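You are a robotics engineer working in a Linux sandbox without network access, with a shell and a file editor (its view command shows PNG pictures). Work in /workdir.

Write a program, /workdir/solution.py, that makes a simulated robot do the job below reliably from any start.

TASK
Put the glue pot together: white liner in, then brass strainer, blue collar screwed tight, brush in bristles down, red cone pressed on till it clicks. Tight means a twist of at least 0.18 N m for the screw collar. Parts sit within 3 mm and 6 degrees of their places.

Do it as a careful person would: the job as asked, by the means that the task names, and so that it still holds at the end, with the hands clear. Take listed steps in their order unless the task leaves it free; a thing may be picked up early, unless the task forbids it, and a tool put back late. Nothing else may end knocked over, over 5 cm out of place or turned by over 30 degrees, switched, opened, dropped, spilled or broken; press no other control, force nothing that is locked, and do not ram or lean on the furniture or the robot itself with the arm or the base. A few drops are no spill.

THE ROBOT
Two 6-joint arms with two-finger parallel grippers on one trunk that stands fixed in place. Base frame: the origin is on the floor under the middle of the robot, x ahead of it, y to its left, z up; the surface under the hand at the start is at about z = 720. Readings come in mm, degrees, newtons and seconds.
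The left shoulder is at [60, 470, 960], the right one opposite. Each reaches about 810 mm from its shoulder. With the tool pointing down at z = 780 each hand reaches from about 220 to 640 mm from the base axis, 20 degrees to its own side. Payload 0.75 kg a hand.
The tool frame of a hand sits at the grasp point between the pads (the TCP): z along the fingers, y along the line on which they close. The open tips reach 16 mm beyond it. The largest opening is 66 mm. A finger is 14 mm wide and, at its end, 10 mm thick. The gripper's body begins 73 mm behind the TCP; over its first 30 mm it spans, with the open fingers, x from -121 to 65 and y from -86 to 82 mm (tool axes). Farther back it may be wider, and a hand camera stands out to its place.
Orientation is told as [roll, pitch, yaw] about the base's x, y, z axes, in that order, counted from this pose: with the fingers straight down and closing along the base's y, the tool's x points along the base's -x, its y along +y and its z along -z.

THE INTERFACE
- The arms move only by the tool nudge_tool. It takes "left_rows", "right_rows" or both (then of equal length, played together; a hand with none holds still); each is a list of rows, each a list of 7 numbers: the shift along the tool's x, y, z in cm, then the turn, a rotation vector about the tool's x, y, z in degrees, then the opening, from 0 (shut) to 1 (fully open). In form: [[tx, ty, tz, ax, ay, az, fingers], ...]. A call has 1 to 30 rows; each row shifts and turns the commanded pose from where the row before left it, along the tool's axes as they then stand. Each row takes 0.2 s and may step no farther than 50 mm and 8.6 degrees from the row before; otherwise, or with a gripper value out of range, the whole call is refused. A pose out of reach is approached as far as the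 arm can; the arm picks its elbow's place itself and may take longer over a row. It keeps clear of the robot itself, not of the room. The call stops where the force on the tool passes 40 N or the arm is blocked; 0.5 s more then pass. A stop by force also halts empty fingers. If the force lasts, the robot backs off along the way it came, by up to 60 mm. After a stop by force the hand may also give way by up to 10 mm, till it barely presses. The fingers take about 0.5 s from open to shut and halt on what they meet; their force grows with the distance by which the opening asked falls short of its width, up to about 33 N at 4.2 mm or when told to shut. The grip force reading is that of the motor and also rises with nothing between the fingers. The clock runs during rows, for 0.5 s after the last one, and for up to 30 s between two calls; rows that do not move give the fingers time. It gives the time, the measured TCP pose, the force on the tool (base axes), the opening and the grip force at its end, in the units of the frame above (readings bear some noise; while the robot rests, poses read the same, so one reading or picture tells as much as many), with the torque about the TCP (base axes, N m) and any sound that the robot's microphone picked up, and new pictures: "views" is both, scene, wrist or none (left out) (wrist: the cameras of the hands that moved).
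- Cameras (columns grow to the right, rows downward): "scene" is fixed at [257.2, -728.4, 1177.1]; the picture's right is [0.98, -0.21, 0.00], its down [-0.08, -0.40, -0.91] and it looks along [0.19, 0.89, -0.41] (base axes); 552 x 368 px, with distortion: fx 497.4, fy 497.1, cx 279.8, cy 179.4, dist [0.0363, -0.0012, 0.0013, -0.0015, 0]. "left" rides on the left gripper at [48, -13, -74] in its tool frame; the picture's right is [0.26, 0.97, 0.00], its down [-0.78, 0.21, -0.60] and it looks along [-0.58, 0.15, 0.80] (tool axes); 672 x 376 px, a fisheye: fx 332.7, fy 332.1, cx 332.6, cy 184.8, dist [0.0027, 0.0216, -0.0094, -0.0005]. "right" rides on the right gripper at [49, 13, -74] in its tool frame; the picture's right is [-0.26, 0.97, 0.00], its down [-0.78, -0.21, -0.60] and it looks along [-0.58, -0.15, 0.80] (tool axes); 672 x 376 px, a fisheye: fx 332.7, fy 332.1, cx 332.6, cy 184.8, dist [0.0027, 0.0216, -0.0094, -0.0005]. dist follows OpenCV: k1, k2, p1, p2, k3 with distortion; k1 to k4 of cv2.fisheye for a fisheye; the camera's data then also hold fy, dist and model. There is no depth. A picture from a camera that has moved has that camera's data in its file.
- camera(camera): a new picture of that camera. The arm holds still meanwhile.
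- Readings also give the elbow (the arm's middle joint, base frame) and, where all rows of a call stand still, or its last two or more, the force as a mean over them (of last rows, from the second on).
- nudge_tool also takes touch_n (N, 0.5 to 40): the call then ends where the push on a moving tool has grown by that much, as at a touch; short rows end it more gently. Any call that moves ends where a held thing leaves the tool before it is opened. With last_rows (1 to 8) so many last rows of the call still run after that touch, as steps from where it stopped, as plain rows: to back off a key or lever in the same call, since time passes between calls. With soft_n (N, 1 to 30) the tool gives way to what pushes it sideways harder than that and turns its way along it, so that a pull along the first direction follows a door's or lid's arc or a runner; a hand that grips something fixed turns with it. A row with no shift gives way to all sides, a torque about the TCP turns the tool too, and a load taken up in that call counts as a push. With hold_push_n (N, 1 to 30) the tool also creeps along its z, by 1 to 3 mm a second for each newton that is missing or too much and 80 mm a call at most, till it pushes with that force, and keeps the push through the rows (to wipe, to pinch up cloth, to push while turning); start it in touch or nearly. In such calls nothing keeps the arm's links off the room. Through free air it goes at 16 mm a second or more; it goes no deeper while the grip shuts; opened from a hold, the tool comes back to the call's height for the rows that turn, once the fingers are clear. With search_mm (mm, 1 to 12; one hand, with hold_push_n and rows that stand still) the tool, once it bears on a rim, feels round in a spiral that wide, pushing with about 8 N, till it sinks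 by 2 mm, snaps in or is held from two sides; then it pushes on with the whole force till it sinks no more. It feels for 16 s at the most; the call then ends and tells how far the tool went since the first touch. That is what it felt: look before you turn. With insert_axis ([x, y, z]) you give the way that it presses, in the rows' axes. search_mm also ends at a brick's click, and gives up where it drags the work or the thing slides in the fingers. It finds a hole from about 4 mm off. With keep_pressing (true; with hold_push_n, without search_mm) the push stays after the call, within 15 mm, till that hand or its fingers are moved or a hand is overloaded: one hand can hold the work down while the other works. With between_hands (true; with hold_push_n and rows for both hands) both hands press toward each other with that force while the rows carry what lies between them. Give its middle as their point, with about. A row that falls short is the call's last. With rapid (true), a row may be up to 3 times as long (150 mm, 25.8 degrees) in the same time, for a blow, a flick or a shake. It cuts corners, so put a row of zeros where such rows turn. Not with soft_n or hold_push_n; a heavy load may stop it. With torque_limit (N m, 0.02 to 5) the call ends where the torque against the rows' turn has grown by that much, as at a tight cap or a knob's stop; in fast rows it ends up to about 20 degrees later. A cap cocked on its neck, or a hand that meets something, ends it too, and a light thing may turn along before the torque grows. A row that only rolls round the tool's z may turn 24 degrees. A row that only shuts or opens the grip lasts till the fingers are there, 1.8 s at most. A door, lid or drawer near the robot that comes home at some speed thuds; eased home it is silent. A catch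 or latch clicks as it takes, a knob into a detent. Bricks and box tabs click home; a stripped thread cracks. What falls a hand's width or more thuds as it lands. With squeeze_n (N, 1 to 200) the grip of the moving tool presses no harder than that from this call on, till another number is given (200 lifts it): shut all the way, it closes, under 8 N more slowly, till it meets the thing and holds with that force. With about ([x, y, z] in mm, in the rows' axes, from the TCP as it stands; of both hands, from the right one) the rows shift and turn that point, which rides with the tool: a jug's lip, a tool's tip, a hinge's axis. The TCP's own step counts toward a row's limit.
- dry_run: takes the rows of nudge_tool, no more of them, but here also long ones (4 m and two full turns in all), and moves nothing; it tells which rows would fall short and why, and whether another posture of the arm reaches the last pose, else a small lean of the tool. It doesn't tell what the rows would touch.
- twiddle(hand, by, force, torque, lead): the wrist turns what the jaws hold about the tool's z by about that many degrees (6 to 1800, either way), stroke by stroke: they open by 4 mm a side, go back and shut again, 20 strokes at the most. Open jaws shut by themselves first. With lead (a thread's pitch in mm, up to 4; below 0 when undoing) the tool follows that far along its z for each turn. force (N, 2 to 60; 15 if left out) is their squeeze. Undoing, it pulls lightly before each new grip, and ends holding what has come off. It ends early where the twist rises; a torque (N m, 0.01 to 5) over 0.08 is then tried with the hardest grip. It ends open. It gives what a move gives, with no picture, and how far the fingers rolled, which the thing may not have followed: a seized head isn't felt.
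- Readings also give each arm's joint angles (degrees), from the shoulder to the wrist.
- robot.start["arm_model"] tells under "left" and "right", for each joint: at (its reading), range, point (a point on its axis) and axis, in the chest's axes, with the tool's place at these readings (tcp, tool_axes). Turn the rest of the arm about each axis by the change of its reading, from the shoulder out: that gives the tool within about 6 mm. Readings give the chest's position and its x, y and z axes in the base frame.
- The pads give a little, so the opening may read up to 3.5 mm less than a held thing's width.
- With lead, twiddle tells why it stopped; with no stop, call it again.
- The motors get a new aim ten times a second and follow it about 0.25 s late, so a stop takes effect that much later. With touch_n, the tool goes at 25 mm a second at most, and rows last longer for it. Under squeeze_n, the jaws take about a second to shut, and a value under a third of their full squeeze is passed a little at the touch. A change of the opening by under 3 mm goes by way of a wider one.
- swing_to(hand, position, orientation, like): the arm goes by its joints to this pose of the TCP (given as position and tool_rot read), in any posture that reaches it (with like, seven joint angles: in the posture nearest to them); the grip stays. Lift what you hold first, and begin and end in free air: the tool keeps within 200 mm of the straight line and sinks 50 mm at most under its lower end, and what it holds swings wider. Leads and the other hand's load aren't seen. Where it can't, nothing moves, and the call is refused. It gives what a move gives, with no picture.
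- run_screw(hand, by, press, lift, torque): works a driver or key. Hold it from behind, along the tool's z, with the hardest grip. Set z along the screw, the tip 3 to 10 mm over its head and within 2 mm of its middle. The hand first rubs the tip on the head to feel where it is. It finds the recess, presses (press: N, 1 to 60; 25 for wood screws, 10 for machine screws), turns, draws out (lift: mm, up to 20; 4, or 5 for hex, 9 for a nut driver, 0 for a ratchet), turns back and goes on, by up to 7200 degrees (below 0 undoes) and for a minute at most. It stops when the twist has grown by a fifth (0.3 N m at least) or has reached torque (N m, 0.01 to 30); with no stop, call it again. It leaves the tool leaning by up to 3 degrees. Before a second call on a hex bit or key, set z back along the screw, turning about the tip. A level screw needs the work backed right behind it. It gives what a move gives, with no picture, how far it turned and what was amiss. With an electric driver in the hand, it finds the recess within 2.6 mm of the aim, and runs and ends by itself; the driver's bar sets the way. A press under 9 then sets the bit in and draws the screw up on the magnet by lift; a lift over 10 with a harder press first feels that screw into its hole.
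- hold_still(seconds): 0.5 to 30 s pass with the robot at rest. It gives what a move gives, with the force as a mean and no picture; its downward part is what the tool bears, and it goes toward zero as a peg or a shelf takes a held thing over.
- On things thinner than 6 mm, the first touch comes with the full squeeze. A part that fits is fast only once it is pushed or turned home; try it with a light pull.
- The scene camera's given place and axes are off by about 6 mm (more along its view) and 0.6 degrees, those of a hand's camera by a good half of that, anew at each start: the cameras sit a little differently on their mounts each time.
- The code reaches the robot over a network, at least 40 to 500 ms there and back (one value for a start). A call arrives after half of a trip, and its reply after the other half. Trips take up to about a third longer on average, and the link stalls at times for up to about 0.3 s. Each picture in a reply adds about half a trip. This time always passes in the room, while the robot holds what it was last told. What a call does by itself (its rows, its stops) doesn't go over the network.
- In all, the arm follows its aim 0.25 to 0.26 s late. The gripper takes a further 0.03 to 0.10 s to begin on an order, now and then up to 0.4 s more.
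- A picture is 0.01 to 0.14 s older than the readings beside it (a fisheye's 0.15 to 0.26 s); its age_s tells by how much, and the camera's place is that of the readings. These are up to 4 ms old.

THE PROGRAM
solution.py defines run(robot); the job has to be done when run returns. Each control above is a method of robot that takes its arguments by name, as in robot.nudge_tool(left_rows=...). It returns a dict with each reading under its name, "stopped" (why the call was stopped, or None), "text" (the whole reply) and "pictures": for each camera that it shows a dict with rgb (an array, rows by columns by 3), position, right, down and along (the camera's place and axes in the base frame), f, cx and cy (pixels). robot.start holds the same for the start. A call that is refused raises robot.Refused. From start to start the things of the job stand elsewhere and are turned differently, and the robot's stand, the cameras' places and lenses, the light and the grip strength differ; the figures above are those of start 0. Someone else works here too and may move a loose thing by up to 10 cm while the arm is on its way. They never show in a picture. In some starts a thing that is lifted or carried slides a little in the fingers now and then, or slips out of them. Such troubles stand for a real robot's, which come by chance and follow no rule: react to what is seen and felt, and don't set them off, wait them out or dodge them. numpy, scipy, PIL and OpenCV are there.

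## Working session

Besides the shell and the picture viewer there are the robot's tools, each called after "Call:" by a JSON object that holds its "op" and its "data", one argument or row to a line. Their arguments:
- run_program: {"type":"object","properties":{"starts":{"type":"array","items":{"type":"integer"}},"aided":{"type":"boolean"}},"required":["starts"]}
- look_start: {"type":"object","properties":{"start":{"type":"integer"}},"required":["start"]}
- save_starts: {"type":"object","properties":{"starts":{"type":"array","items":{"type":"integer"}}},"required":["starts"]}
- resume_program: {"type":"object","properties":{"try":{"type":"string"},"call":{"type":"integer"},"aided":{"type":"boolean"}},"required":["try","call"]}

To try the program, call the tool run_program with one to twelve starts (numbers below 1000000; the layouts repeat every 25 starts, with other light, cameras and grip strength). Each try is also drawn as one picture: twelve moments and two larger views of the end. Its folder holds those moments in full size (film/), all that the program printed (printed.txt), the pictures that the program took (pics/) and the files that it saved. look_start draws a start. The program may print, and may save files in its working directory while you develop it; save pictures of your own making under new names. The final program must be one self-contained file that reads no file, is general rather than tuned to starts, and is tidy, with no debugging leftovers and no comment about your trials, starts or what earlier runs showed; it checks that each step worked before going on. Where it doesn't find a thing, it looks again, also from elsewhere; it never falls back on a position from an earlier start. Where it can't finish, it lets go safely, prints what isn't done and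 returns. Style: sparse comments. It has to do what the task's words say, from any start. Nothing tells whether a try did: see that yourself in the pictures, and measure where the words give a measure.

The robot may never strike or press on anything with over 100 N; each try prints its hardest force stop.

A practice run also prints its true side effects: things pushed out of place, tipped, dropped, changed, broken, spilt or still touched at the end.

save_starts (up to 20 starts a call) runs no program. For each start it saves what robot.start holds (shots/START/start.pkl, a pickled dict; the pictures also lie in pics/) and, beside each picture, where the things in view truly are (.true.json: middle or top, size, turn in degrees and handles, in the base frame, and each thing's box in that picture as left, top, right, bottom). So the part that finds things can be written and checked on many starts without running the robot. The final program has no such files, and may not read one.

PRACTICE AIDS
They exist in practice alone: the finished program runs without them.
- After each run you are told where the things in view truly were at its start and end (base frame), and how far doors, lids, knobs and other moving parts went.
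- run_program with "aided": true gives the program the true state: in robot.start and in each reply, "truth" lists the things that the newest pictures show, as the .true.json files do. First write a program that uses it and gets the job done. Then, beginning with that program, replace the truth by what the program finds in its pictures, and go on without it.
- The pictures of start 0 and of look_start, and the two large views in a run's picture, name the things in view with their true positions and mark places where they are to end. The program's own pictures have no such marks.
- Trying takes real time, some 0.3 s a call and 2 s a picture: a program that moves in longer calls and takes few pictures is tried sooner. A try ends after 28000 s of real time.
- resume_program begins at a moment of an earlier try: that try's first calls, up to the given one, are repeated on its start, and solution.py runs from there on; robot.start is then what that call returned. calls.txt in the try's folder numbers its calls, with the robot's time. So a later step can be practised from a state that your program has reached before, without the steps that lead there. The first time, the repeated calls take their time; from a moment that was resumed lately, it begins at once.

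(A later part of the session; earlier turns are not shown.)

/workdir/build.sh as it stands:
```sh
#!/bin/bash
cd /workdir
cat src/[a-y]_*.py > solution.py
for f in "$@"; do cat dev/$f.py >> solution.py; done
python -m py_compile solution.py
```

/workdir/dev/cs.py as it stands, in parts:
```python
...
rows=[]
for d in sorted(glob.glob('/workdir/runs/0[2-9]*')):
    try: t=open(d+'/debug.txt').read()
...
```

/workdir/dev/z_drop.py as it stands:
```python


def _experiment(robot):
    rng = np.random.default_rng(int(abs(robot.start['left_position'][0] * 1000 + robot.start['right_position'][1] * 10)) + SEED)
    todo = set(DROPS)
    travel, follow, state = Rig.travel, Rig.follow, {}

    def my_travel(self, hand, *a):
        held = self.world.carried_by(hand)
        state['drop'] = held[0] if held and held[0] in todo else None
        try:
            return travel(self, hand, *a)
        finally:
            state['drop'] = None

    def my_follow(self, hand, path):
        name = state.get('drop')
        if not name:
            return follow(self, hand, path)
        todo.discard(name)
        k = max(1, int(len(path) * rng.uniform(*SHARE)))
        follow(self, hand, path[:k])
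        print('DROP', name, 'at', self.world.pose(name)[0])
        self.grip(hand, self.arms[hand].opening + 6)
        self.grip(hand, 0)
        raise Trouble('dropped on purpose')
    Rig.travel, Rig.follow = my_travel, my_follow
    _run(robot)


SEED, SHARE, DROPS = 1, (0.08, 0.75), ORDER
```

Call:
{"op": "run_program", "data": {
  "starts": [144,147,148,149,150,151,152,153,154,155,156,157],
  "aided": true
}}

```text
start 144: the program ran to its end; ended at 625 s after 190 calls; force stops 0; side effects: none; picture: runs/043_start144/film.png
truly, at the start (base frame, mm): glue pot middle [497.0, -56.0, 759.0], turned -83.0 degrees; liner middle [491.0, 95.0, 755.0], turned -174.0 degrees; strainer middle [537.0, 187.0, 755.0], turned 119.0 degrees; pot brush middle [641.0, -119.0, 777.0], turned -94.0 degrees; screw collar middle [522.0, -190.0, 740.0], turned -61.0 degrees; cone cap middle [630.0, -266.0, 748.0], turned -70.0 degrees; gluer switch middle [732.0, 205.0, 831.0], turned to -45.0 degrees (shut -45.0, open 45.0); brush holder middle [642.0, -60.0, 749.0], turned -90.0 degrees
truly, at the end (base frame, mm): glue pot middle [485.0, -64.0, 759.0], turned -85.0 degrees; screw collar middle [485.0, -64.0, 810.0], turned -88.0 degrees; cone cap middle [485.0, -64.0, 849.0], turned -49.0 degrees; heater switch middle [732.0, 376.0, 831.0], turned to -45.0 degrees (shut -45.0, open 45.0); belt speed dial middle [732.0, 319.0, 831.0], turned to -45.0 degrees (shut -45.0, open 45.0); temperature dial middle [732.0, 433.0, 831.0], turned to 0.0 degrees (shut -45.0, open 45.0); belt switch middle [732.0, 262.0, 831.0], turned to -45.0 degrees (shut -45.0, open 45.0); gluer switch middle [732.0, 205.0, 831.0], turned to -45.0 degrees (shut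 -45.0, open 45.0)
truly, parts that move: gluer switch turns from -45 (shut) to 45 (open) degrees: -45 at the start, -45 to -45 on the way, -45 at the end; belt switch turns from -45 (shut) to 45 (open) degrees: -45 at the start, -45 to -45 on the way, -45 at the end; belt speed dial turns from -45 (shut) to 45 (open) degrees: -45 at the start, -45 to -45 on the way, -45 at the end; heater switch turns from -45 (shut) to 45 (open) degrees: -45 at the start, -45 to -45 on the way, -45 at the end; temperature dial turns from -45 (shut) to 45 (open) degrees: 0 at the start, 0 to 0 on the way, 0 at the end
The glue pot is put together.
real 1105 cpu 132 calls 190

start 147: the program ran to its end; ended at 565 s after 170 calls; force stops 0; side effects: none; picture: runs/043_start147/film.png
truly, at the start (base frame, mm): glue pot middle [383.0, 62.0, 759.0], turned -87.0 degrees; liner middle [341.0, 206.0, 755.0], turned -20.0 degrees; strainer middle [469.0, 296.0, 755.0], turned -73.0 degrees; pot brush middle [307.0, -47.0, 777.0], turned -176.0 degrees; screw collar middle [375.0, -101.0, 740.0], turned 179.0 degrees; cone cap middle [430.0, 178.0, 748.0], turned 120.0 degrees; gluer switch middle [582.0, 355.0, 831.0], turned to -45.0 degrees (shut -45.0, open 45.0); belt switch middle [582.0, 412.0, 831.0], turned to -45.0 degrees (shut -45.0, open 45.0); brush holder middle [492.0, 90.0, 749.0], turned -90.0 degrees; belt speed dial middle [582.0, 469.0, 831.0], turned to -45.0 degrees (shut -45.0, open 45.0); temperature dial middle [582.0, 583.0, 831.0], turned to 0.0 degrees (shut -45.0, open 45.0)
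truly, at the end (base frame, mm): glue pot middle [384.0, 62.0, 759.0], turned -88.0 degrees; screw collar middle [384.0, 62.0, 810.0], turned 143.0 degrees; cone cap middle [384.0, 62.0, 849.0], turned 40.0 degrees; gluer switch middle [582.0, 355.0, 831.0], turned to -45.0 degrees (shut -45.0, open 45.0); belt switch middle [582.0, 412.0, 831.0], turned to -45.0 degrees (shut -45.0, open 45.0); belt speed dial middle [582.0, 469.0, 831.0], turned to -45.0 degrees (shut -45.0, open 45.0); heater switch middle [582.0, 526.0, 831.0], turned to -45.0 degrees (shut -45.0, open 45.0); temperature dial middle [582.0, 583.0, 831.0], turned to 0.0 degrees (shut -45.0, open 45.0); brush holder middle [492.0, 90.0, 749.0], turned -90.0 degrees
truly, parts that move: gluer switch turns from -45 (shut) to 45 (open) degrees: -45 at the start, -45 to -45 on the way, -45 at the end; belt switch turns from -45 (shut) to 45 (open) degrees: -45 at the start, -45 to -45 on the way, -45 at the end; belt speed dial turns from -45 (shut) to 45 (open) degrees: -45 at the start, -45 to -45 on the way, -45 at the end; temperature dial turns from -45 (shut) to 45 (open) degrees: 0 at the start, 0 to 0 on the way, 0 at the end; heater switch turns from -45 (shut) to 45 (open) degrees: -45 at the start, -45 to -45 on the way, -45 at the end
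The glue pot is put together.
real 996 cpu 115 calls 170

start 148: the program ran to its end; ended at 563 s after 178 calls; force stops 0; side effects: none; picture: runs/043_start148/film.png
truly, at the start (base frame, mm): glue pot middle [362.0, -104.0, 759.0], turned 4.0 degrees; liner middle [306.0, 129.0, 755.0], turned 140.0 degrees; strainer middle [429.0, 44.0, 755.0], turned -106.0 degrees; pot brush middle [470.0, -278.0, 777.0], turned -54.0 degrees; screw collar middle [341.0, -264.0, 740.0], turned -38.0 degrees; cone cap middle [473.0, -186.0, 748.0], turned 178.0 degrees; gluer switch middle [582.0, 205.0, 831.0], turned to -45.0 degrees (shut -45.0, open 45.0); brush holder middle [492.0, -60.0, 749.0], turned -90.0 degrees; belt switch middle [582.0, 262.0, 831.0], turned to -45.0 degrees (shut -45.0, open 45.0); belt speed dial middle [582.0, 319.0, 831.0], turned to -45.0 degrees (shut -45.0, open 45.0); heater switch middle [582.0, 376.0, 831.0], turned to -45.0 degrees (shut -45.0, open 45.0)
truly, at the end (base frame, mm): glue pot middle [363.0, -103.0, 759.0], turned 3.0 degrees; screw collar middle [363.0, -103.0, 810.0], turned -36.0 degrees; cone cap middle [363.0, -103.0, 849.0], turned -141.0 degrees; heater switch middle [582.0, 376.0, 831.0], turned to -45.0 degrees (shut -45.0, open 45.0); belt speed dial middle [582.0, 319.0, 831.0], turned to -45.0 degrees (shut -45.0, open 45.0); temperature dial middle [582.0, 433.0, 831.0], turned to 0.0 degrees (shut -45.0, open 45.0); belt switch middle [582.0, 262.0, 831.0], turned to -45.0 degrees (shut -45.0, open 45.0); gluer switch middle [582.0, 205.0, 831.0], turned to -45.0 degrees (shut -45.0, open 45.0); brush holder middle [492.0, -60.0, 749.0], turned -90.0 degrees
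truly, parts that move: gluer switch turns from -45 (shut) to 45 (open) degrees: -45 at the start, -45 to -45 on the way, -45 at the end; belt switch turns from -45 (shut) to 45 (open) degrees: -45 at the start, -45 to -45 on the way, -45 at the end; belt speed dial turns from -45 (shut) to 45 (open) degrees: -45 at the start, -45 to -45 on the way, -45 at the end; heater switch turns from -45 (shut) to 45 (open) degrees: -45 at the start, -45 to -45 on the way, -45 at the end; temperature dial turns from -45 (shut) to 45 (open) degrees: 0 at the start, 0 to 0 on the way, 0 at the end
The glue pot is put together.
real 1010 cpu 107 calls 178

start 149: the program ran to its end; ended at 608 s after 186 calls; force stops 0; side effects: none; picture: runs/043_start149/film.png
truly, at the start (base frame, mm): glue pot middle [465.0, -72.0, 759.0], turned -85.0 degrees; liner middle [494.0, 154.0, 755.0], turned 82.0 degrees; strainer middle [517.0, 51.0, 755.0], turned -72.0 degrees; pot brush middle [590.0, 113.0, 777.0], turned -55.0 degrees; screw collar middle [425.0, 54.0, 740.0], turned 10.0 degrees; cone cap middle [432.0, -181.0, 748.0], turned 7.0 degrees; brush holder middle [592.0, -60.0, 749.0], turned -90.0 degrees
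truly, at the end (base frame, mm): glue pot middle [466.0, -73.0, 759.0], turned -85.0 degrees; screw collar middle [466.0, -73.0, 810.0], turned -28.0 degrees; cone cap middle [466.0, -73.0, 849.0], turned 8.0 degrees; heater switch middle [682.0, 376.0, 831.0], turned to -45.0 degrees (shut -45.0, open 45.0); belt speed dial middle [682.0, 319.0, 831.0], turned to -45.0 degrees (shut -45.0, open 45.0); temperature dial middle [682.0, 433.0, 831.0], turned to 0.0 degrees (shut -45.0, open 45.0); belt switch middle [682.0, 262.0, 831.0], turned to -45.0 degrees (shut -45.0, open 45.0); gluer switch middle [682.0, 205.0, 831.0], turned to -45.0 degrees (shut -45.0, open 45.0)
truly, parts that move: belt speed dial turns from -45 (shut) to 45 (open) degrees: -45 at the start, -45 to -45 on the way, -45 at the end; belt switch turns from -45 (shut) to 45 (open) degrees: -45 at the start, -45 to -45 on the way, -45 at the end; heater switch turns from -45 (shut) to 45 (open) degrees: -45 at the start, -45 to -45 on the way, -45 at the end; gluer switch turns from -45 (shut) to 45 (open) degrees: -45 at the start, -45 to -45 on the way, -45 at the end; temperature dial turns from -45 (shut) to 45 (open) degrees: 0 at the start, 0 to 0 on the way, 0 at the end
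The glue pot is put together.
real 1051 cpu 122 calls 186

start 150: the program ran to its end; ended at 568 s after 188 calls; force stops 0; side effects: none; picture: runs/043_start150/film.png
truly, at the start (base frame, mm): glue pot middle [457.0, -91.0, 759.0], turned -86.0 degrees; liner middle [526.0, 185.0, 755.0], turned -6.0 degrees; strainer middle [539.0, 60.0, 755.0], turned -27.0 degrees; pot brush middle [414.0, 47.0, 777.0], turned 87.0 degrees; screw collar middle [444.0, -239.0, 740.0], turned 71.0 degrees; cone cap middle [533.0, -221.0, 748.0], turned 46.0 degrees; brush holder middle [592.0, -60.0, 749.0], turned -90.0 degrees; gluer switch middle [682.0, 205.0, 831.0], turned to -45.0 degrees (shut -45.0, open 45.0); belt switch middle [682.0, 262.0, 831.0], turned to -45.0 degrees (shut -45.0, open 45.0)
truly, at the end (base frame, mm): glue pot middle [457.0, -90.0, 759.0], turned -86.0 degrees; screw collar middle [457.0, -90.0, 810.0], turned 73.0 degrees; cone cap middle [457.0, -90.0, 849.0], turned 58.0 degrees; heater switch middle [682.0, 376.0, 831.0], turned to -45.0 degrees (shut -45.0, open 45.0); belt speed dial middle [682.0, 319.0, 831.0], turned to -45.0 degrees (shut -45.0, open 45.0); temperature dial middle [682.0, 433.0, 831.0], turned to 0.0 degrees (shut -45.0, open 45.0); belt switch middle [682.0, 262.0, 831.0], turned to -45.0 degrees (shut -45.0, open 45.0); gluer switch middle [682.0, 205.0, 831.0], turned to -45.0 degrees (shut -45.0, open 45.0)
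truly, parts that move: gluer switch turns from -45 (shut) to 45 (open) degrees: -45 at the start, -45 to -45 on the way, -45 at the end; belt switch turns from -45 (shut) to 45 (open) degrees: -45 at the start, -45 to -45 on the way, -45 at the end; belt speed dial turns from -45 (shut) to 45 (open) degrees: -45 at the start, -45 to -45 on the way, -45 at the end; heater switch turns from -45 (shut) to 45 (open) degrees: -45 at the start, -45 to -45 on the way, -45 at the end; temperature dial turns from -45 (shut) to 45 (open) degrees: 0 at the start, 0 to 0 on the way, 0 at the end
The glue pot is put together.
real 1023 cpu 124 calls 188

start 151: the program ran to its end; ended at 600 s after 189 calls; force stops 0; side effects: none; picture: runs/043_start151/film.png
truly, at the start (base frame, mm): glue pot middle [359.0, 35.0, 759.0], turned -81.0 degrees; liner middle [495.0, 143.0, 755.0], turned -8.0 degrees; strainer middle [436.0, 223.0, 755.0], turned -126.0 degrees; pot brush middle [329.0, -109.0, 777.0], turned -15.0 degrees; screw collar middle [492.0, -49.0, 740.0], turned -70.0 degrees; cone cap middle [403.0, -137.0, 748.0], turned -76.0 degrees; brush holder middle [492.0, 40.0, 749.0], turned -90.0 degrees; gluer switch middle [582.0, 305.0, 831.0], turned to -45.0 degrees (shut -45.0, open 45.0); belt switch middle [582.0, 362.0, 831.0], turned to -45.0 degrees (shut -45.0, open 45.0)
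truly, at the end (base frame, mm): glue pot middle [360.0, 34.0, 759.0], turned -81.0 degrees; screw collar middle [360.0, 34.0, 810.0], turned -58.0 degrees; cone cap middle [360.0, 34.0, 849.0], turned -68.0 degrees; belt switch middle [582.0, 362.0, 831.0], turned to -45.0 degrees (shut -45.0, open 45.0); belt speed dial middle [582.0, 419.0, 831.0], turned to -45.0 degrees (shut -45.0, open 45.0); gluer switch middle [582.0, 305.0, 831.0], turned to -45.0 degrees (shut -45.0, open 45.0); heater switch middle [582.0, 476.0, 831.0], turned to -45.0 degrees (shut -45.0, open 45.0); temperature dial middle [582.0, 533.0, 831.0], turned to 0.0 degrees (shut -45.0, open 45.0); brush holder middle [492.0, 40.0, 749.0], turned -90.0 degrees; size 41 right insole middle [751.0, -363.0, 754.0]
truly, parts that move: gluer switch turns from -45 (shut) to 45 (open) degrees: -45 at the start, -45 to -45 on the way, -45 at the end; belt switch turns from -45 (shut) to 45 (open) degrees: -45 at the start, -45 to -45 on the way, -45 at the end; belt speed dial turns from -45 (shut) to 45 (open) degrees: -45 at the start, -45 to -45 on the way, -45 at the end; heater switch turns from -45 (shut) to 45 (open) degrees: -45 at the start, -45 to -45 on the way, -45 at the end; temperature dial turns from -45 (shut) to 45 (open) degrees: 0 at the start, 0 to 0 on the way, 0 at the end
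The glue pot is put together.
real 1099 cpu 131 calls 189

start 152: the program ran to its end; ended at 599 s after 174 calls; force stops 0; side effects: none; picture: runs/043_start152/film.png
truly, at the start (base frame, mm): glue pot middle [405.0, 96.0, 759.0], turned -83.0 degrees; liner middle [423.0, 252.0, 755.0], turned -162.0 degrees; strainer middle [554.0, 238.0, 755.0], turned 107.0 degrees; pot brush middle [557.0, -102.0, 777.0], turned 17.0 degrees; screw collar middle [464.0, -112.0, 740.0], turned 29.0 degrees; cone cap middle [456.0, -12.0, 748.0], turned 99.0 degrees; gluer switch middle [632.0, 355.0, 831.0], turned to -45.0 degrees (shut -45.0, open 45.0); belt switch middle [632.0, 412.0, 831.0], turned to -45.0 degrees (shut -45.0, open 45.0); brush holder middle [542.0, 90.0, 749.0], turned -90.0 degrees; belt speed dial middle [632.0, 469.0, 831.0], turned to -45.0 degrees (shut -45.0, open 45.0); heater switch middle [632.0, 526.0, 831.0], turned to -45.0 degrees (shut -45.0, open 45.0)
truly, at the end (base frame, mm): glue pot middle [406.0, 96.0, 759.0], turned -84.0 degrees; screw collar middle [406.0, 96.0, 810.0], turned 71.0 degrees; cone cap middle [406.0, 96.0, 849.0], turned 79.0 degrees; belt switch middle [632.0, 412.0, 831.0], turned to -45.0 degrees (shut -45.0, open 45.0); gluer switch middle [632.0, 355.0, 831.0], turned to -45.0 degrees (shut -45.0, open 45.0); belt speed dial middle [632.0, 469.0, 831.0], turned to -45.0 degrees (shut -45.0, open 45.0); heater switch middle [632.0, 526.0, 831.0], turned to -45.0 degrees (shut -45.0, open 45.0); temperature dial middle [632.0, 583.0, 831.0], turned to 0.0 degrees (shut -45.0, open 45.0); brush holder middle [542.0, 90.0, 749.0], turned -90.0 degrees
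truly, parts that move: gluer switch turns from -45 (shut) to 45 (open) degrees: -45 at the start, -45 to -45 on the way, -45 at the end; belt switch turns from -45 (shut) to 45 (open) degrees: -45 at the start, -45 to -45 on the way, -45 at the end; belt speed dial turns from -45 (shut) to 45 (open) degrees: -45 at the start, -45 to -45 on the way, -45 at the end; heater switch turns from -45 (shut) to 45 (open) degrees: -45 at the start, -45 to -45 on the way, -45 at the end; temperature dial turns from -45 (shut) to 45 (open) degrees: 0 at the start, 0 to 0 on the way, 0 at the end
The glue pot is put together.
real 1054 cpu 119 calls 174

start 153: the program ran to its end; ended at 615 s after 186 calls; force stops 0; side effects: none; picture: runs/043_start153/film.png
truly, at the start (base frame, mm): glue pot middle [439.0, 89.0, 759.0], turned -92.0 degrees; liner middle [553.0, 174.0, 755.0], turned 32.0 degrees; strainer middle [445.0, 262.0, 755.0], turned 71.0 degrees; pot brush middle [545.0, -3.0, 777.0], turned 176.0 degrees; screw collar middle [407.0, -29.0, 740.0], turned -132.0 degrees; cone cap middle [506.0, -96.0, 748.0], turned -58.0 degrees; gluer switch middle [682.0, 355.0, 831.0], turned to -45.0 degrees (shut -45.0, open 45.0); belt switch middle [682.0, 412.0, 831.0], turned to -45.0 degrees (shut -45.0, open 45.0); belt speed dial middle [682.0, 469.0, 831.0], turned to -45.0 degrees (shut -45.0, open 45.0); heater switch middle [682.0, 526.0, 831.0], turned to -45.0 degrees (shut -45.0, open 45.0); brush holder middle [592.0, 90.0, 749.0], turned -90.0 degrees
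truly, at the end (base frame, mm): glue pot middle [440.0, 88.0, 759.0], turned -92.0 degrees; screw collar middle [440.0, 88.0, 810.0], turned -120.0 degrees; cone cap middle [440.0, 88.0, 849.0], turned 6.0 degrees; belt switch middle [682.0, 412.0, 831.0], turned to -45.0 degrees (shut -45.0, open 45.0); gluer switch middle [682.0, 355.0, 831.0], turned to -45.0 degrees (shut -45.0, open 45.0); belt speed dial middle [682.0, 469.0, 831.0], turned to -45.0 degrees (shut -45.0, open 45.0); heater switch middle [682.0, 526.0, 831.0], turned to -45.0 degrees (shut -45.0, open 45.0); temperature dial middle [682.0, 583.0, 831.0], turned to 0.0 degrees (shut -45.0, open 45.0)
truly, parts that move: gluer switch turns from -45 (shut) to 45 (open) degrees: -45 at the start, -45 to -45 on the way, -45 at the end; belt switch turns from -45 (shut) to 45 (open) degrees: -45 at the start, -45 to -45 on the way, -45 at the end; belt speed dial turns from -45 (shut) to 45 (open) degrees: -45 at the start, -45 to -45 on the way, -45 at the end; heater switch turns from -45 (shut) to 45 (open) degrees: -45 at the start, -45 to -45 on the way, -45 at the end; temperature dial turns from -45 (shut) to 45 (open) degrees: 0 at the start, 0 to 0 on the way, 0 at the end
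The glue pot is put together.
real 1033 cpu 111 calls 186

start 154: the program ran to its end; ended at 599 s after 181 calls; force stops 0; side effects: none; picture: runs/043_start154/film.png
truly, at the start (base frame, mm): glue pot middle [454.0, 47.0, 759.0], turned -94.0 degrees; liner middle [462.0, 161.0, 755.0], turned -113.0 degrees; strainer middle [596.0, 161.0, 755.0], turned -115.0 degrees; pot brush middle [517.0, -145.0, 777.0], turned 45.0 degrees; screw collar middle [435.0, -138.0, 740.0], turned 122.0 degrees; cone cap middle [585.0, -34.0, 748.0], turned -73.0 degrees; brush holder middle [592.0, 40.0, 749.0], turned -90.0 degrees
truly, at the end (base frame, mm): glue pot middle [457.0, 47.0, 759.0], turned -97.0 degrees; screw collar middle [457.0, 47.0, 810.0], turned 162.0 degrees; cone cap middle [457.0, 47.0, 849.0], turned -62.0 degrees; belt switch middle [682.0, 362.0, 831.0], turned to -45.0 degrees (shut -45.0, open 45.0); belt speed dial middle [682.0, 419.0, 831.0], turned to -45.0 degrees (shut -45.0, open 45.0); gluer switch middle [682.0, 305.0, 831.0], turned to -45.0 degrees (shut -45.0, open 45.0); heater switch middle [682.0, 476.0, 831.0], turned to -45.0 degrees (shut -45.0, open 45.0); temperature dial middle [682.0, 533.0, 831.0], turned to 0.0 degrees (shut -45.0, open 45.0)
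truly, parts that move: gluer switch turns from -45 (shut) to 45 (open) degrees: -45 at the start, -45 to -45 on the way, -45 at the end; belt switch turns from -45 (shut) to 45 (open) degrees: -45 at the start, -45 to -45 on the way, -45 at the end; belt speed dial turns from -45 (shut) to 45 (open) degrees: -45 at the start, -45 to -45 on the way, -45 at the end; heater switch turns from -45 (shut) to 45 (open) degrees: -45 at the start, -45 to -45 on the way, -45 at the end; temperature dial turns from -45 (shut) to 45 (open) degrees: 0 at the start, 0 to 0 on the way, 0 at the end
The glue pot is put together.
real 1069 cpu 119 calls 181

start 155: the program ran to its end; ended at 510 s after 176 calls; force stops 0; side effects: none; picture: runs/043_start155/film.png
truly, at the start (base frame, mm): glue pot middle [508.0, 117.0, 759.0], turned 162.0 degrees; liner middle [341.0, 175.0, 755.0], turned -153.0 degrees; strainer middle [356.0, -169.0, 755.0], turned 49.0 degrees; pot brush middle [429.0, -87.0, 777.0], turned -6.0 degrees; screw collar middle [341.0, 34.0, 740.0], turned 172.0 degrees; cone cap middle [317.0, -47.0, 748.0], turned 164.0 degrees; gluer switch middle [582.0, 255.0, 831.0], turned to -45.0 degrees (shut -45.0, open 45.0); belt switch middle [582.0, 312.0, 831.0], turned to -45.0 degrees (shut -45.0, open 45.0); belt speed dial middle [582.0, 369.0, 831.0], turned to -45.0 degrees (shut -45.0, open 45.0); brush holder middle [492.0, -10.0, 749.0], turned -90.0 degrees; heater switch middle [582.0, 426.0, 831.0], turned to -45.0 degrees (shut -45.0, open 45.0); temperature dial middle [582.0, 483.0, 831.0], turned to 0.0 degrees (shut -45.0, open 45.0)
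truly, at the end (base frame, mm): glue pot middle [509.0, 116.0, 759.0], turned 163.0 degrees; screw collar middle [509.0, 116.0, 810.0], turned -45.0 degrees; cone cap middle [509.0, 116.0, 849.0], turned -176.0 degrees; heater switch middle [582.0, 426.0, 831.0], turned to -45.0 degrees (shut -45.0, open 45.0); belt speed dial middle [582.0, 369.0, 831.0], turned to -45.0 degrees (shut -45.0, open 45.0); temperature dial middle [582.0, 483.0, 831.0], turned to 0.0 degrees (shut -45.0, open 45.0); belt switch middle [582.0, 312.0, 831.0], turned to -45.0 degrees (shut -45.0, open 45.0); gluer switch middle [582.0, 255.0, 831.0], turned to -45.0 degrees (shut -45.0, open 45.0)
truly, parts that move: gluer switch turns from -45 (shut) to 45 (open) degrees: -45 at the start, -45 to -45 on the way, -45 at the end; belt switch turns from -45 (shut) to 45 (open) degrees: -45 at the start, -45 to -45 on the way, -45 at the end; belt speed dial turns from -45 (shut) to 45 (open) degrees: -45 at the start, -45 to -45 on the way, -45 at the end; heater switch turns from -45 (shut) to 45 (open) degrees: -45 at the start, -45 to -45 on the way, -45 at the end; temperature dial turns from -45 (shut) to 45 (open) degrees: 0 at the start, 0 to 0 on the way, 0 at the end
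The glue pot is put together.
real 975 cpu 112 calls 176

start 156: the program ran to its end; ended at 582 s after 193 calls; force stops 0; side effects: none; picture: runs/043_start156/film.png
truly, at the start (base frame, mm): glue pot middle [403.0, 88.0, 759.0], turned -106.0 degrees; liner middle [422.0, 307.0, 755.0], turned -93.0 degrees; strainer middle [536.0, 210.0, 755.0], turned -38.0 degrees; pot brush middle [553.0, 15.0, 777.0], turned -25.0 degrees; screw collar middle [445.0, -53.0, 740.0], turned 86.0 degrees; cone cap middle [482.0, -151.0, 748.0], turned -166.0 degrees; gluer switch middle [632.0, 355.0, 831.0], turned to -45.0 degrees (shut -45.0, open 45.0); belt switch middle [632.0, 412.0, 831.0], turned to -45.0 degrees (shut -45.0, open 45.0); belt speed dial middle [632.0, 469.0, 831.0], turned to -45.0 degrees (shut -45.0, open 45.0); brush holder middle [542.0, 90.0, 749.0], turned -90.0 degrees; heater switch middle [632.0, 526.0, 831.0], turned to -45.0 degrees (shut -45.0, open 45.0); temperature dial middle [632.0, 583.0, 831.0], turned to 0.0 degrees (shut -45.0, open 45.0)
truly, at the end (base frame, mm): glue pot middle [403.0, 88.0, 759.0], turned -106.0 degrees; screw collar middle [403.0, 88.0, 810.0], turned 78.0 degrees; cone cap middle [403.0, 88.0, 849.0], turned 125.0 degrees; belt switch middle [632.0, 412.0, 831.0], turned to -45.0 degrees (shut -45.0, open 45.0); gluer switch middle [632.0, 355.0, 831.0], turned to -45.0 degrees (shut -45.0, open 45.0); belt speed dial middle [632.0, 469.0, 831.0], turned to -45.0 degrees (shut -45.0, open 45.0); heater switch middle [632.0, 526.0, 831.0], turned to -45.0 degrees (shut -45.0, open 45.0); temperature dial middle [632.0, 583.0, 831.0], turned to 0.0 degrees (shut -45.0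, open 45.0); brush holder middle [542.0, 90.0, 749.0], turned -90.0 degrees
truly, parts that move: gluer switch turns from -45 (shut) to 45 (open) degrees: -45 at the start, -45 to -45 on the way, -45 at the end; belt switch turns from -45 (shut) to 45 (open) degrees: -45 at the start, -45 to -45 on the way, -45 at the end; belt speed dial turns from -45 (shut) to 45 (open) degrees: -45 at the start, -45 to -45 on the way, -45 at the end; heater switch turns from -45 (shut) to 45 (open) degrees: -45 at the start, -45 to -45 on the way, -45 at the end; temperature dial turns from -45 (shut) to 45 (open) degrees: 0 at the start, 0 to 0 on the way, 0 at the end
The glue pot is put together.
real 1065 cpu 119 calls 193

start 157: the program ran to its end; ended at 589 s after 179 calls; force stops 0; side effects: none; picture: runs/043_start157/film.png
truly, at the start (base frame, mm): glue pot middle [420.0, 196.0, 759.0], turned -17.0 degrees; liner middle [550.0, 284.0, 755.0], turned 135.0 degrees; strainer middle [471.0, 42.0, 755.0], turned -49.0 degrees; pot brush middle [534.0, -60.0, 777.0], turned 150.0 degrees; screw collar middle [402.0, -106.0, 740.0], turned 15.0 degrees; cone cap middle [391.0, 2.0, 748.0], turned 55.0 degrees; gluer switch middle [632.0, 405.0, 831.0], turned to -45.0 degrees (shut -45.0, open 45.0); belt switch middle [632.0, 462.0, 831.0], turned to -45.0 degrees (shut -45.0, open 45.0); brush holder middle [542.0, 140.0, 749.0], turned -90.0 degrees; belt speed dial middle [632.0, 519.0, 831.0], turned to -45.0 degrees (shut -45.0, open 45.0); heater switch middle [632.0, 576.0, 831.0], turned to -45.0 degrees (shut -45.0, open 45.0)
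truly, at the end (base frame, mm): glue pot middle [421.0, 195.0, 759.0], turned -17.0 degrees; screw collar middle [421.0, 195.0, 810.0], turned -142.0 degrees; cone cap middle [421.0, 195.0, 849.0], turned 75.0 degrees; belt speed dial middle [632.0, 519.0, 831.0], turned to -45.0 degrees (shut -45.0, open 45.0); belt switch middle [632.0, 462.0, 831.0], turned to -45.0 degrees (shut -45.0, open 45.0); heater switch middle [632.0, 576.0, 831.0], turned to -45.0 degrees (shut -45.0, open 45.0); gluer switch middle [632.0, 405.0, 831.0], turned to -45.0 degrees (shut -45.0, open 45.0); temperature dial middle [632.0, 633.0, 831.0], turned to 0.0 degrees (shut -45.0, open 45.0)
truly, parts that move: gluer switch turns from -45 (shut) to 45 (open) degrees: -45 at the start, -45 to -45 on the way, -45 at the end; belt switch turns from -45 (shut) to 45 (open) degrees: -45 at the start, -45 to -45 on the way, -45 at the end; belt speed dial turns from -45 (shut) to 45 (open) degrees: -45 at the start, -45 to -45 on the way, -45 at the end; heater switch turns from -45 (shut) to 45 (open) degrees: -45 at the start, -45 to -45 on the way, -45 at the end; temperature dial turns from -45 (shut) to 45 (open) degrees: 0 at the start, 0 to 0 on the way, 0 at the end; glue roller turns from 0 (shut) to 360 (open) degrees: 0 at the start, 0 to 0 on the way, 0 at the end
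With the strainer: the strainer has moved.
The glue pot is put together.
real 1085 cpu 124 calls 179
```

```bash
cd /workdir; python dev/sm.py 043; sed -i "s#glob.glob('/workdir/runs/0\[2-9\]\*')#glob.glob('/workdir/runs/'+(sys.argv[2] if len(sys.argv)>2 else '0[2-9]')+'*')#" dev/cs.py; for n in liner strainer collar brush cone; do echo == $n; python dev/cs.py $n 042 | sed -n 2p;  python dev/cs.py $n 043 | tail -n +2; done; for b in 039 042 043; do echo $b misses $(cat runs/${b}_*/debug.txt | grep -c '^    miss') seating: $(grep -h "seating" runs/${b}_*/debug.txt | wc -l); done; cp -r src bak/src_043
```

```text
start144 191 strokes 4 Tz [0.13, 0.37, 0.45] F 22 search 0 uns 0 heard ['snap'] off {} ['slide_pot']
start147 171 strokes 4 Tz [0.11, 0.34, 0.44] F 15 search 0 uns 0 heard ['snap'] off {} []
start148 179 strokes 4 Tz [0.19, 0.3, 0.44] F 17 search 0 uns 0 heard ['snap'] off {} ['push_home cone']
start149 187 strokes 4 Tz [0.06, 0.32, 0.43] F 21 search 2 uns 0 heard ['snap'] off {} ['push_home cone']
start150 189 strokes 4 Tz [0.14, 0.37, 0.41] F 19 search 0 uns 0 heard ['snap'] off {} ['push_home cone']
start151 190 strokes 4 Tz [0.34, 0.25, 0.4] F 19 search 0 uns 0 heard ['snap'] off {} ['push_home cone']
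start152 175 strokes 4 Tz [0.07, 0.32, 0.41] F 15 search 0 uns 0 heard ['snap'] off {} []
start153 187 strokes 4 Tz [0.33, 0.39, 0.41] F 20 search 0 uns 0 heard ['snap'] off {} ['push_home cone']
start154 182 strokes 4 Tz [0.05, 0.33, 0.43] F 20 search 0 uns 0 heard ['snap'] off {} ['push_home cone']
start155 177 strokes 4 Tz [0.12, 0.36, 0.41] F 20 search 0 uns 0 heard ['snap'] off {} ['push_home cone']
start156 194 strokes 4 Tz [0.08, 0.34, 0.42] F 19 search 0 uns 0 heard ['snap'] off {} ['push_home cone']
start157 180 strokes 4 Tz [0.28, 0.37, 0.42] F 20 search 1 uns 0 heard ['snap'] off {} ['push_home cone', 'pick strainerx2']
== liner
x0 pct [1.  1.3 2.  2.8 3.3 4.3 4.6]
x0 pct [1.1 1.2 2.3 3.3 3.6 4.1 4.2]
043_start155 l 0 [ 3.6 -0.1  8.8 -1.6] [ 3.2  0.  18.  -3.3] [ 3.3  0.1 18.  -3.6] [48.4] [47.8] 
== strainer
x0 pct [0.4 0.4 1.5 2.5 3.4 3.8 3.9]
x0 pct [1.1 1.5 2.3 2.5 3.5 4.3 4.7]
043_start147 l 0 [ 2.3 -0.4  4.6 -0. ] [ 2.5 -0.3 11.8 -2.7] [ 2.5 -0.3 12.  -2.8] [47.0] [46.9] 
== collar
x0 pct [0.4 0.7 2.1 4.9 5.6 6.4 6.4]
x0 pct [2.1 2.2 2.6 3.  3.8 4.6 5. ]
== brush
x0 pct [0.7 1.2 2.4 3.4 4.  4.5 4.9]
x0 pct [1.4 1.7 2.9 3.1 4.4 5.5 5.5]
043_start152 r 35 [ 5.4 -0.1  6.7 34.4] [ 5.2 -0.   7.1 34.9] [ 5.2  0.1  7.1 35. ] [14.6] [14.6] 
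043_start157 l 40 [ 5.5  0.1  7.8 39.8] [ 5.4  0.3  7.8 39.4] [ 5.4  0.2  8.1 39.3] [13.9] [13.9] 
== cone
x0 pct [1.6 2.3 3.3 4.7 6.6 8.4 8.9]
x0 pct [1.1 1.6 2.3 3.2 4.5 5.1 5.2]
043_start153 r 35 [ 3.3  0.2  5.9 36.5] [ 4.8  0.3  4.  36.8] [ 4.7  0.3  4.3 38.1] [40.6] [40.0] 
039 misses 752 seating: 310
042 misses 709 seating: 315
043 misses 730 seating: 318
```

```bash
cd /workdir; for s in 149 157; do echo == $s; grep -B14 -A6 -m1 "search=" runs/043_start$s/debug.txt | cut -c1-250; done; grep -c "search=" runs/03[589]_*/debug.txt runs/04[12]_*/debug.txt | grep -v ":0"
```

```text
== 149
#25 t103.5 nudge l n9  p[459.3 -79.1 880.5] F[ 2.2 -2.7  3.4] Tz-0.01 op48.5/32.9 
    miss [1.3 1.3 0.3]
#26 t106.1 nudge l n9  p[459.3 -76.  878.6] F[ 1.1 -1.8  3.3] Tz0.04 op48.5/33.0 
    miss [2.4 0.6 0.4]
#27 t108.8 nudge l n9  p[460.  -78.8 880. ] F[ 1.2 -1.4  2.5] Tz0.04 op48.5/33.0 
    miss [1.1 0.8 0.2]
    see #28 l:lin(438,0.74,0.3) l:str(55,0.93,1.0) l:con(53,0.98,2.4) l:hol(197,0.92,1.6) r:lin(94,0.92,1.2) r:pot(210,0.81,1.3) r:col(102,0.83,1.0) r:bru(58,0.74,3.1) r:con(62,1.00,1.7) r:hol(91,0.87,1.5)
        pot*[461.9 -71.6 719. ][-0. -0.] T[ 3.1 -0.4  1.5]t0y-85 | lin*[461.7 -72.5 802.9][0.1 0.1] in[40.2 -0.8 58.6][-33.1   0.5 -46.8] pot[-0.2 -0.9 83.8] T[4.2 0.5 0.9]t0y142
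    miss [0.9 0.2 0.2]
    seating liner [67.   0.8  0.2]
#29 t118.6 nudge l n28 hold_p=5 p[460.8 -80.8 841. ] F[-3.4  7.7  5.9] Tz0.02 op48.5/32.4 
    seating liner [28.9  3.   0.3]
#30 t122.3 nudge l n15 hold_p=6 p[461.1 -80.6 840. ] F[-5.4  8.4  8.9] Tz0.04 op48.5/32.8 
    seating liner [27.9  2.9  0.3]
#31 t129.2 nudge l n15 hold_p=7 search=4 p[460.4 -80.5 832.9] F[ 1.2 -2.7  2.9] Tz0.03 op48.5/32.4 ['the left tool went since the first touch: [-0.5, 0.3, -7.3]', 'stopped in row 15 (left hand): it sank and bears again, or is held from two sides; the
    seating liner [20.7  2.9  1.1]
#32 t132.4 nudge l n12 hold_p=7 p[461.3 -82.1 833.1] F[-6.7  7.7  8.6] Tz0.04 op48.3/32.5 
    seating liner [20.9  5.2  2. ]
#33 t140.5 nudge l n12 hold_p=7 search=4 p[459.8 -81.6 825.9] F[-0.1 -0.4  5. ] Tz0.05 op48.2/31.6 ['the left tool went since the first touch: [-1.1, 0.7, -7.1]', 'stopped in row 12 (left hand): it sank and bears again, or is held from two sides; the
    see #34 l:lin(375,0.73,18.5) l:str(52,0.95,1.4) l:con(99,0.91,0.8) l:hol(222,0.87,1.3) r:lin(53,0.89,2.2) r:pot(190,0.83,2.6) r:col(63,0.88,0.5) r:bru(61,0.80,2.3) r:con(62,1.00,1.9) r:hol(91,0.89,1.4)
        pot*[462.  -72.  719.1][-0.1  0. ] T[ 4.  -2.   1.4]t0y-84 | lin*[459.8 -72.5 748.8][ 2.9 -2.1] in[46.5 -1.5 54.4][-38.4   1.4 -42.5] pot[-2.3 -0.5 29.7] T[ 4.5 -0.3  2.1]t2y143
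== 157
    see #23 l:lin(432,0.70,1.9) l:pot(49,0.90,1.2) l:con(80,1.00,1.4) r:lin(63,0.80,1.6) r:pot(167,0.80,1.4) r:str(94,0.80,1.5) r:col(138,0.84,0.9) r:bru(73,0.81,3.1) r:con(46,1.00,2.4) r:hol(60,0.75,5.4)
        pot*[412.1 195.5 719.2][ 0. -0.] T[7.9 0.5 1.3]t0y-17 | lin*[414.2 194.3 829.7][-0.3  0.2] in[19.7 -0.2 67.2][-15.2   0.3 -55.2] pot[  2.1  -1.2 110.5] T[7.9 0.6 1.1]t0y86
#24 t109.6 nudge l n9  p[419.  189.9 877.5] F[ 0.4 -0.5  3.4] Tz0.01 op49.2/32.9 
    miss [0.9 0.1 0.3]
    see #25 l:lin(434,0.70,1.2) l:pot(111,0.85,1.0) l:con(55,1.00,1.3) r:lin(61,0.77,2.0) r:pot(150,0.81,0.7) r:str(94,0.77,1.4) r:col(137,0.85,1.4) r:bru(73,0.81,2.5) r:con(46,1.00,2.3) r:hol(61,0.75,4.5)
        pot*[412.3 195.3 719.4][ 0. -0.] T[7.7 0.7 1.1]t0y-17 | lin*[412.8 195.8 802.5][-0.2 -0. ] in[19.8 -0.2 67. ][-15.2   0.4 -55.3] pot[ 0.5  0.5 83.1] T[7.3 0.2 1.3]t0y85
    miss [0.7 0.9 0.3]
    seating liner [66.3  0.6  0.3]
#26 t119.0 nudge l n28 hold_p=5 p[420.1 188.5 832. ] F[-1.6  1.8  6.5] Tz-0.01 op49.2/33.0 
    seating liner [21.4  1.5  0.2]
#27 t122.3 nudge l n13 hold_p=6 p[420.3 188.5 828.9] F[-1.8  3.3  7.8] Tz0.0 op49.2/33.0 
    seating liner [18.3  1.7  0.1]
#28 t125.6 nudge l n12 hold_p=7 p[420.2 188.6 826.9] F[-3.4  3.9 10.5] Tz0.0 op49.2/33.1 
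    seating liner [16.3  1.5  0.1]
#29 t129.6 nudge l n11 hold_p=7 search=4 p[420.  188.8 821.2] F[-1.8  1.2  0. ] Tz-0.06 op49.2/32.9 ['the left tool went since the first touch: [-0.2, 0.1, -5.5]', 'stopped in row 11 (left hand): it sank and bears again, or is held from two sides; th
    seating liner [10.6  1.3  0.1]
    see #30 l:lin(348,0.74,4.3) l:pot(330,0.78,1.2) l:hol(93,0.77,2.0) r:lin(33,0.59,1.4) r:pot(145,0.76,0.7) r:str(94,0.76,0.9) r:col(137,0.84,0.9) r:bru(73,0.88,2.5) r:con(46,1.00,2.4) r:hol(60,0.78,4.8)
        pot*[412.2 195.3 719.4][ 0. -0.] T[7.7 0.7 1.1]t0y-17 | lin*[411.8 195.9 747.5][ 1.  -0.9] in[21.5 -0.3 65.9][-16.6   0.4 -54.8] pot[-0.4  0.6 28.1] T[7.5 0.6 0.3]t2y86
    seating liner [11.3  0.3  1.3]
#31 t135.0 nudge l n2  p[420.  188.9 821.2] F[-2.2  1.9 -0.4] Tz-0.05 op65.9/0.1 
#32 t137.1 nudge l n6  p[418.8 188.8 850.9] F[-2.5  0.7 -5.8] Tz-0.03 op65.9/0.3 
runs/035_start88/debug.txt:1
runs/038_start101/debug.txt:1
runs/038_start105/debug.txt:1
runs/038_start109/debug.txt:1
runs/039_start113/debug.txt:2
runs/041_start132/debug.txt:1
```

```bash
cd /workdir; sed -i 's/^SEED, SHARE, DROPS = .*/SEED, SHARE, DROPS = 2, (0.05, 0.5), ("strainer", "brush", "cone")/' dev/z_drop.py; ./build.sh z_dev z_drop
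```

```text
(no output)
```

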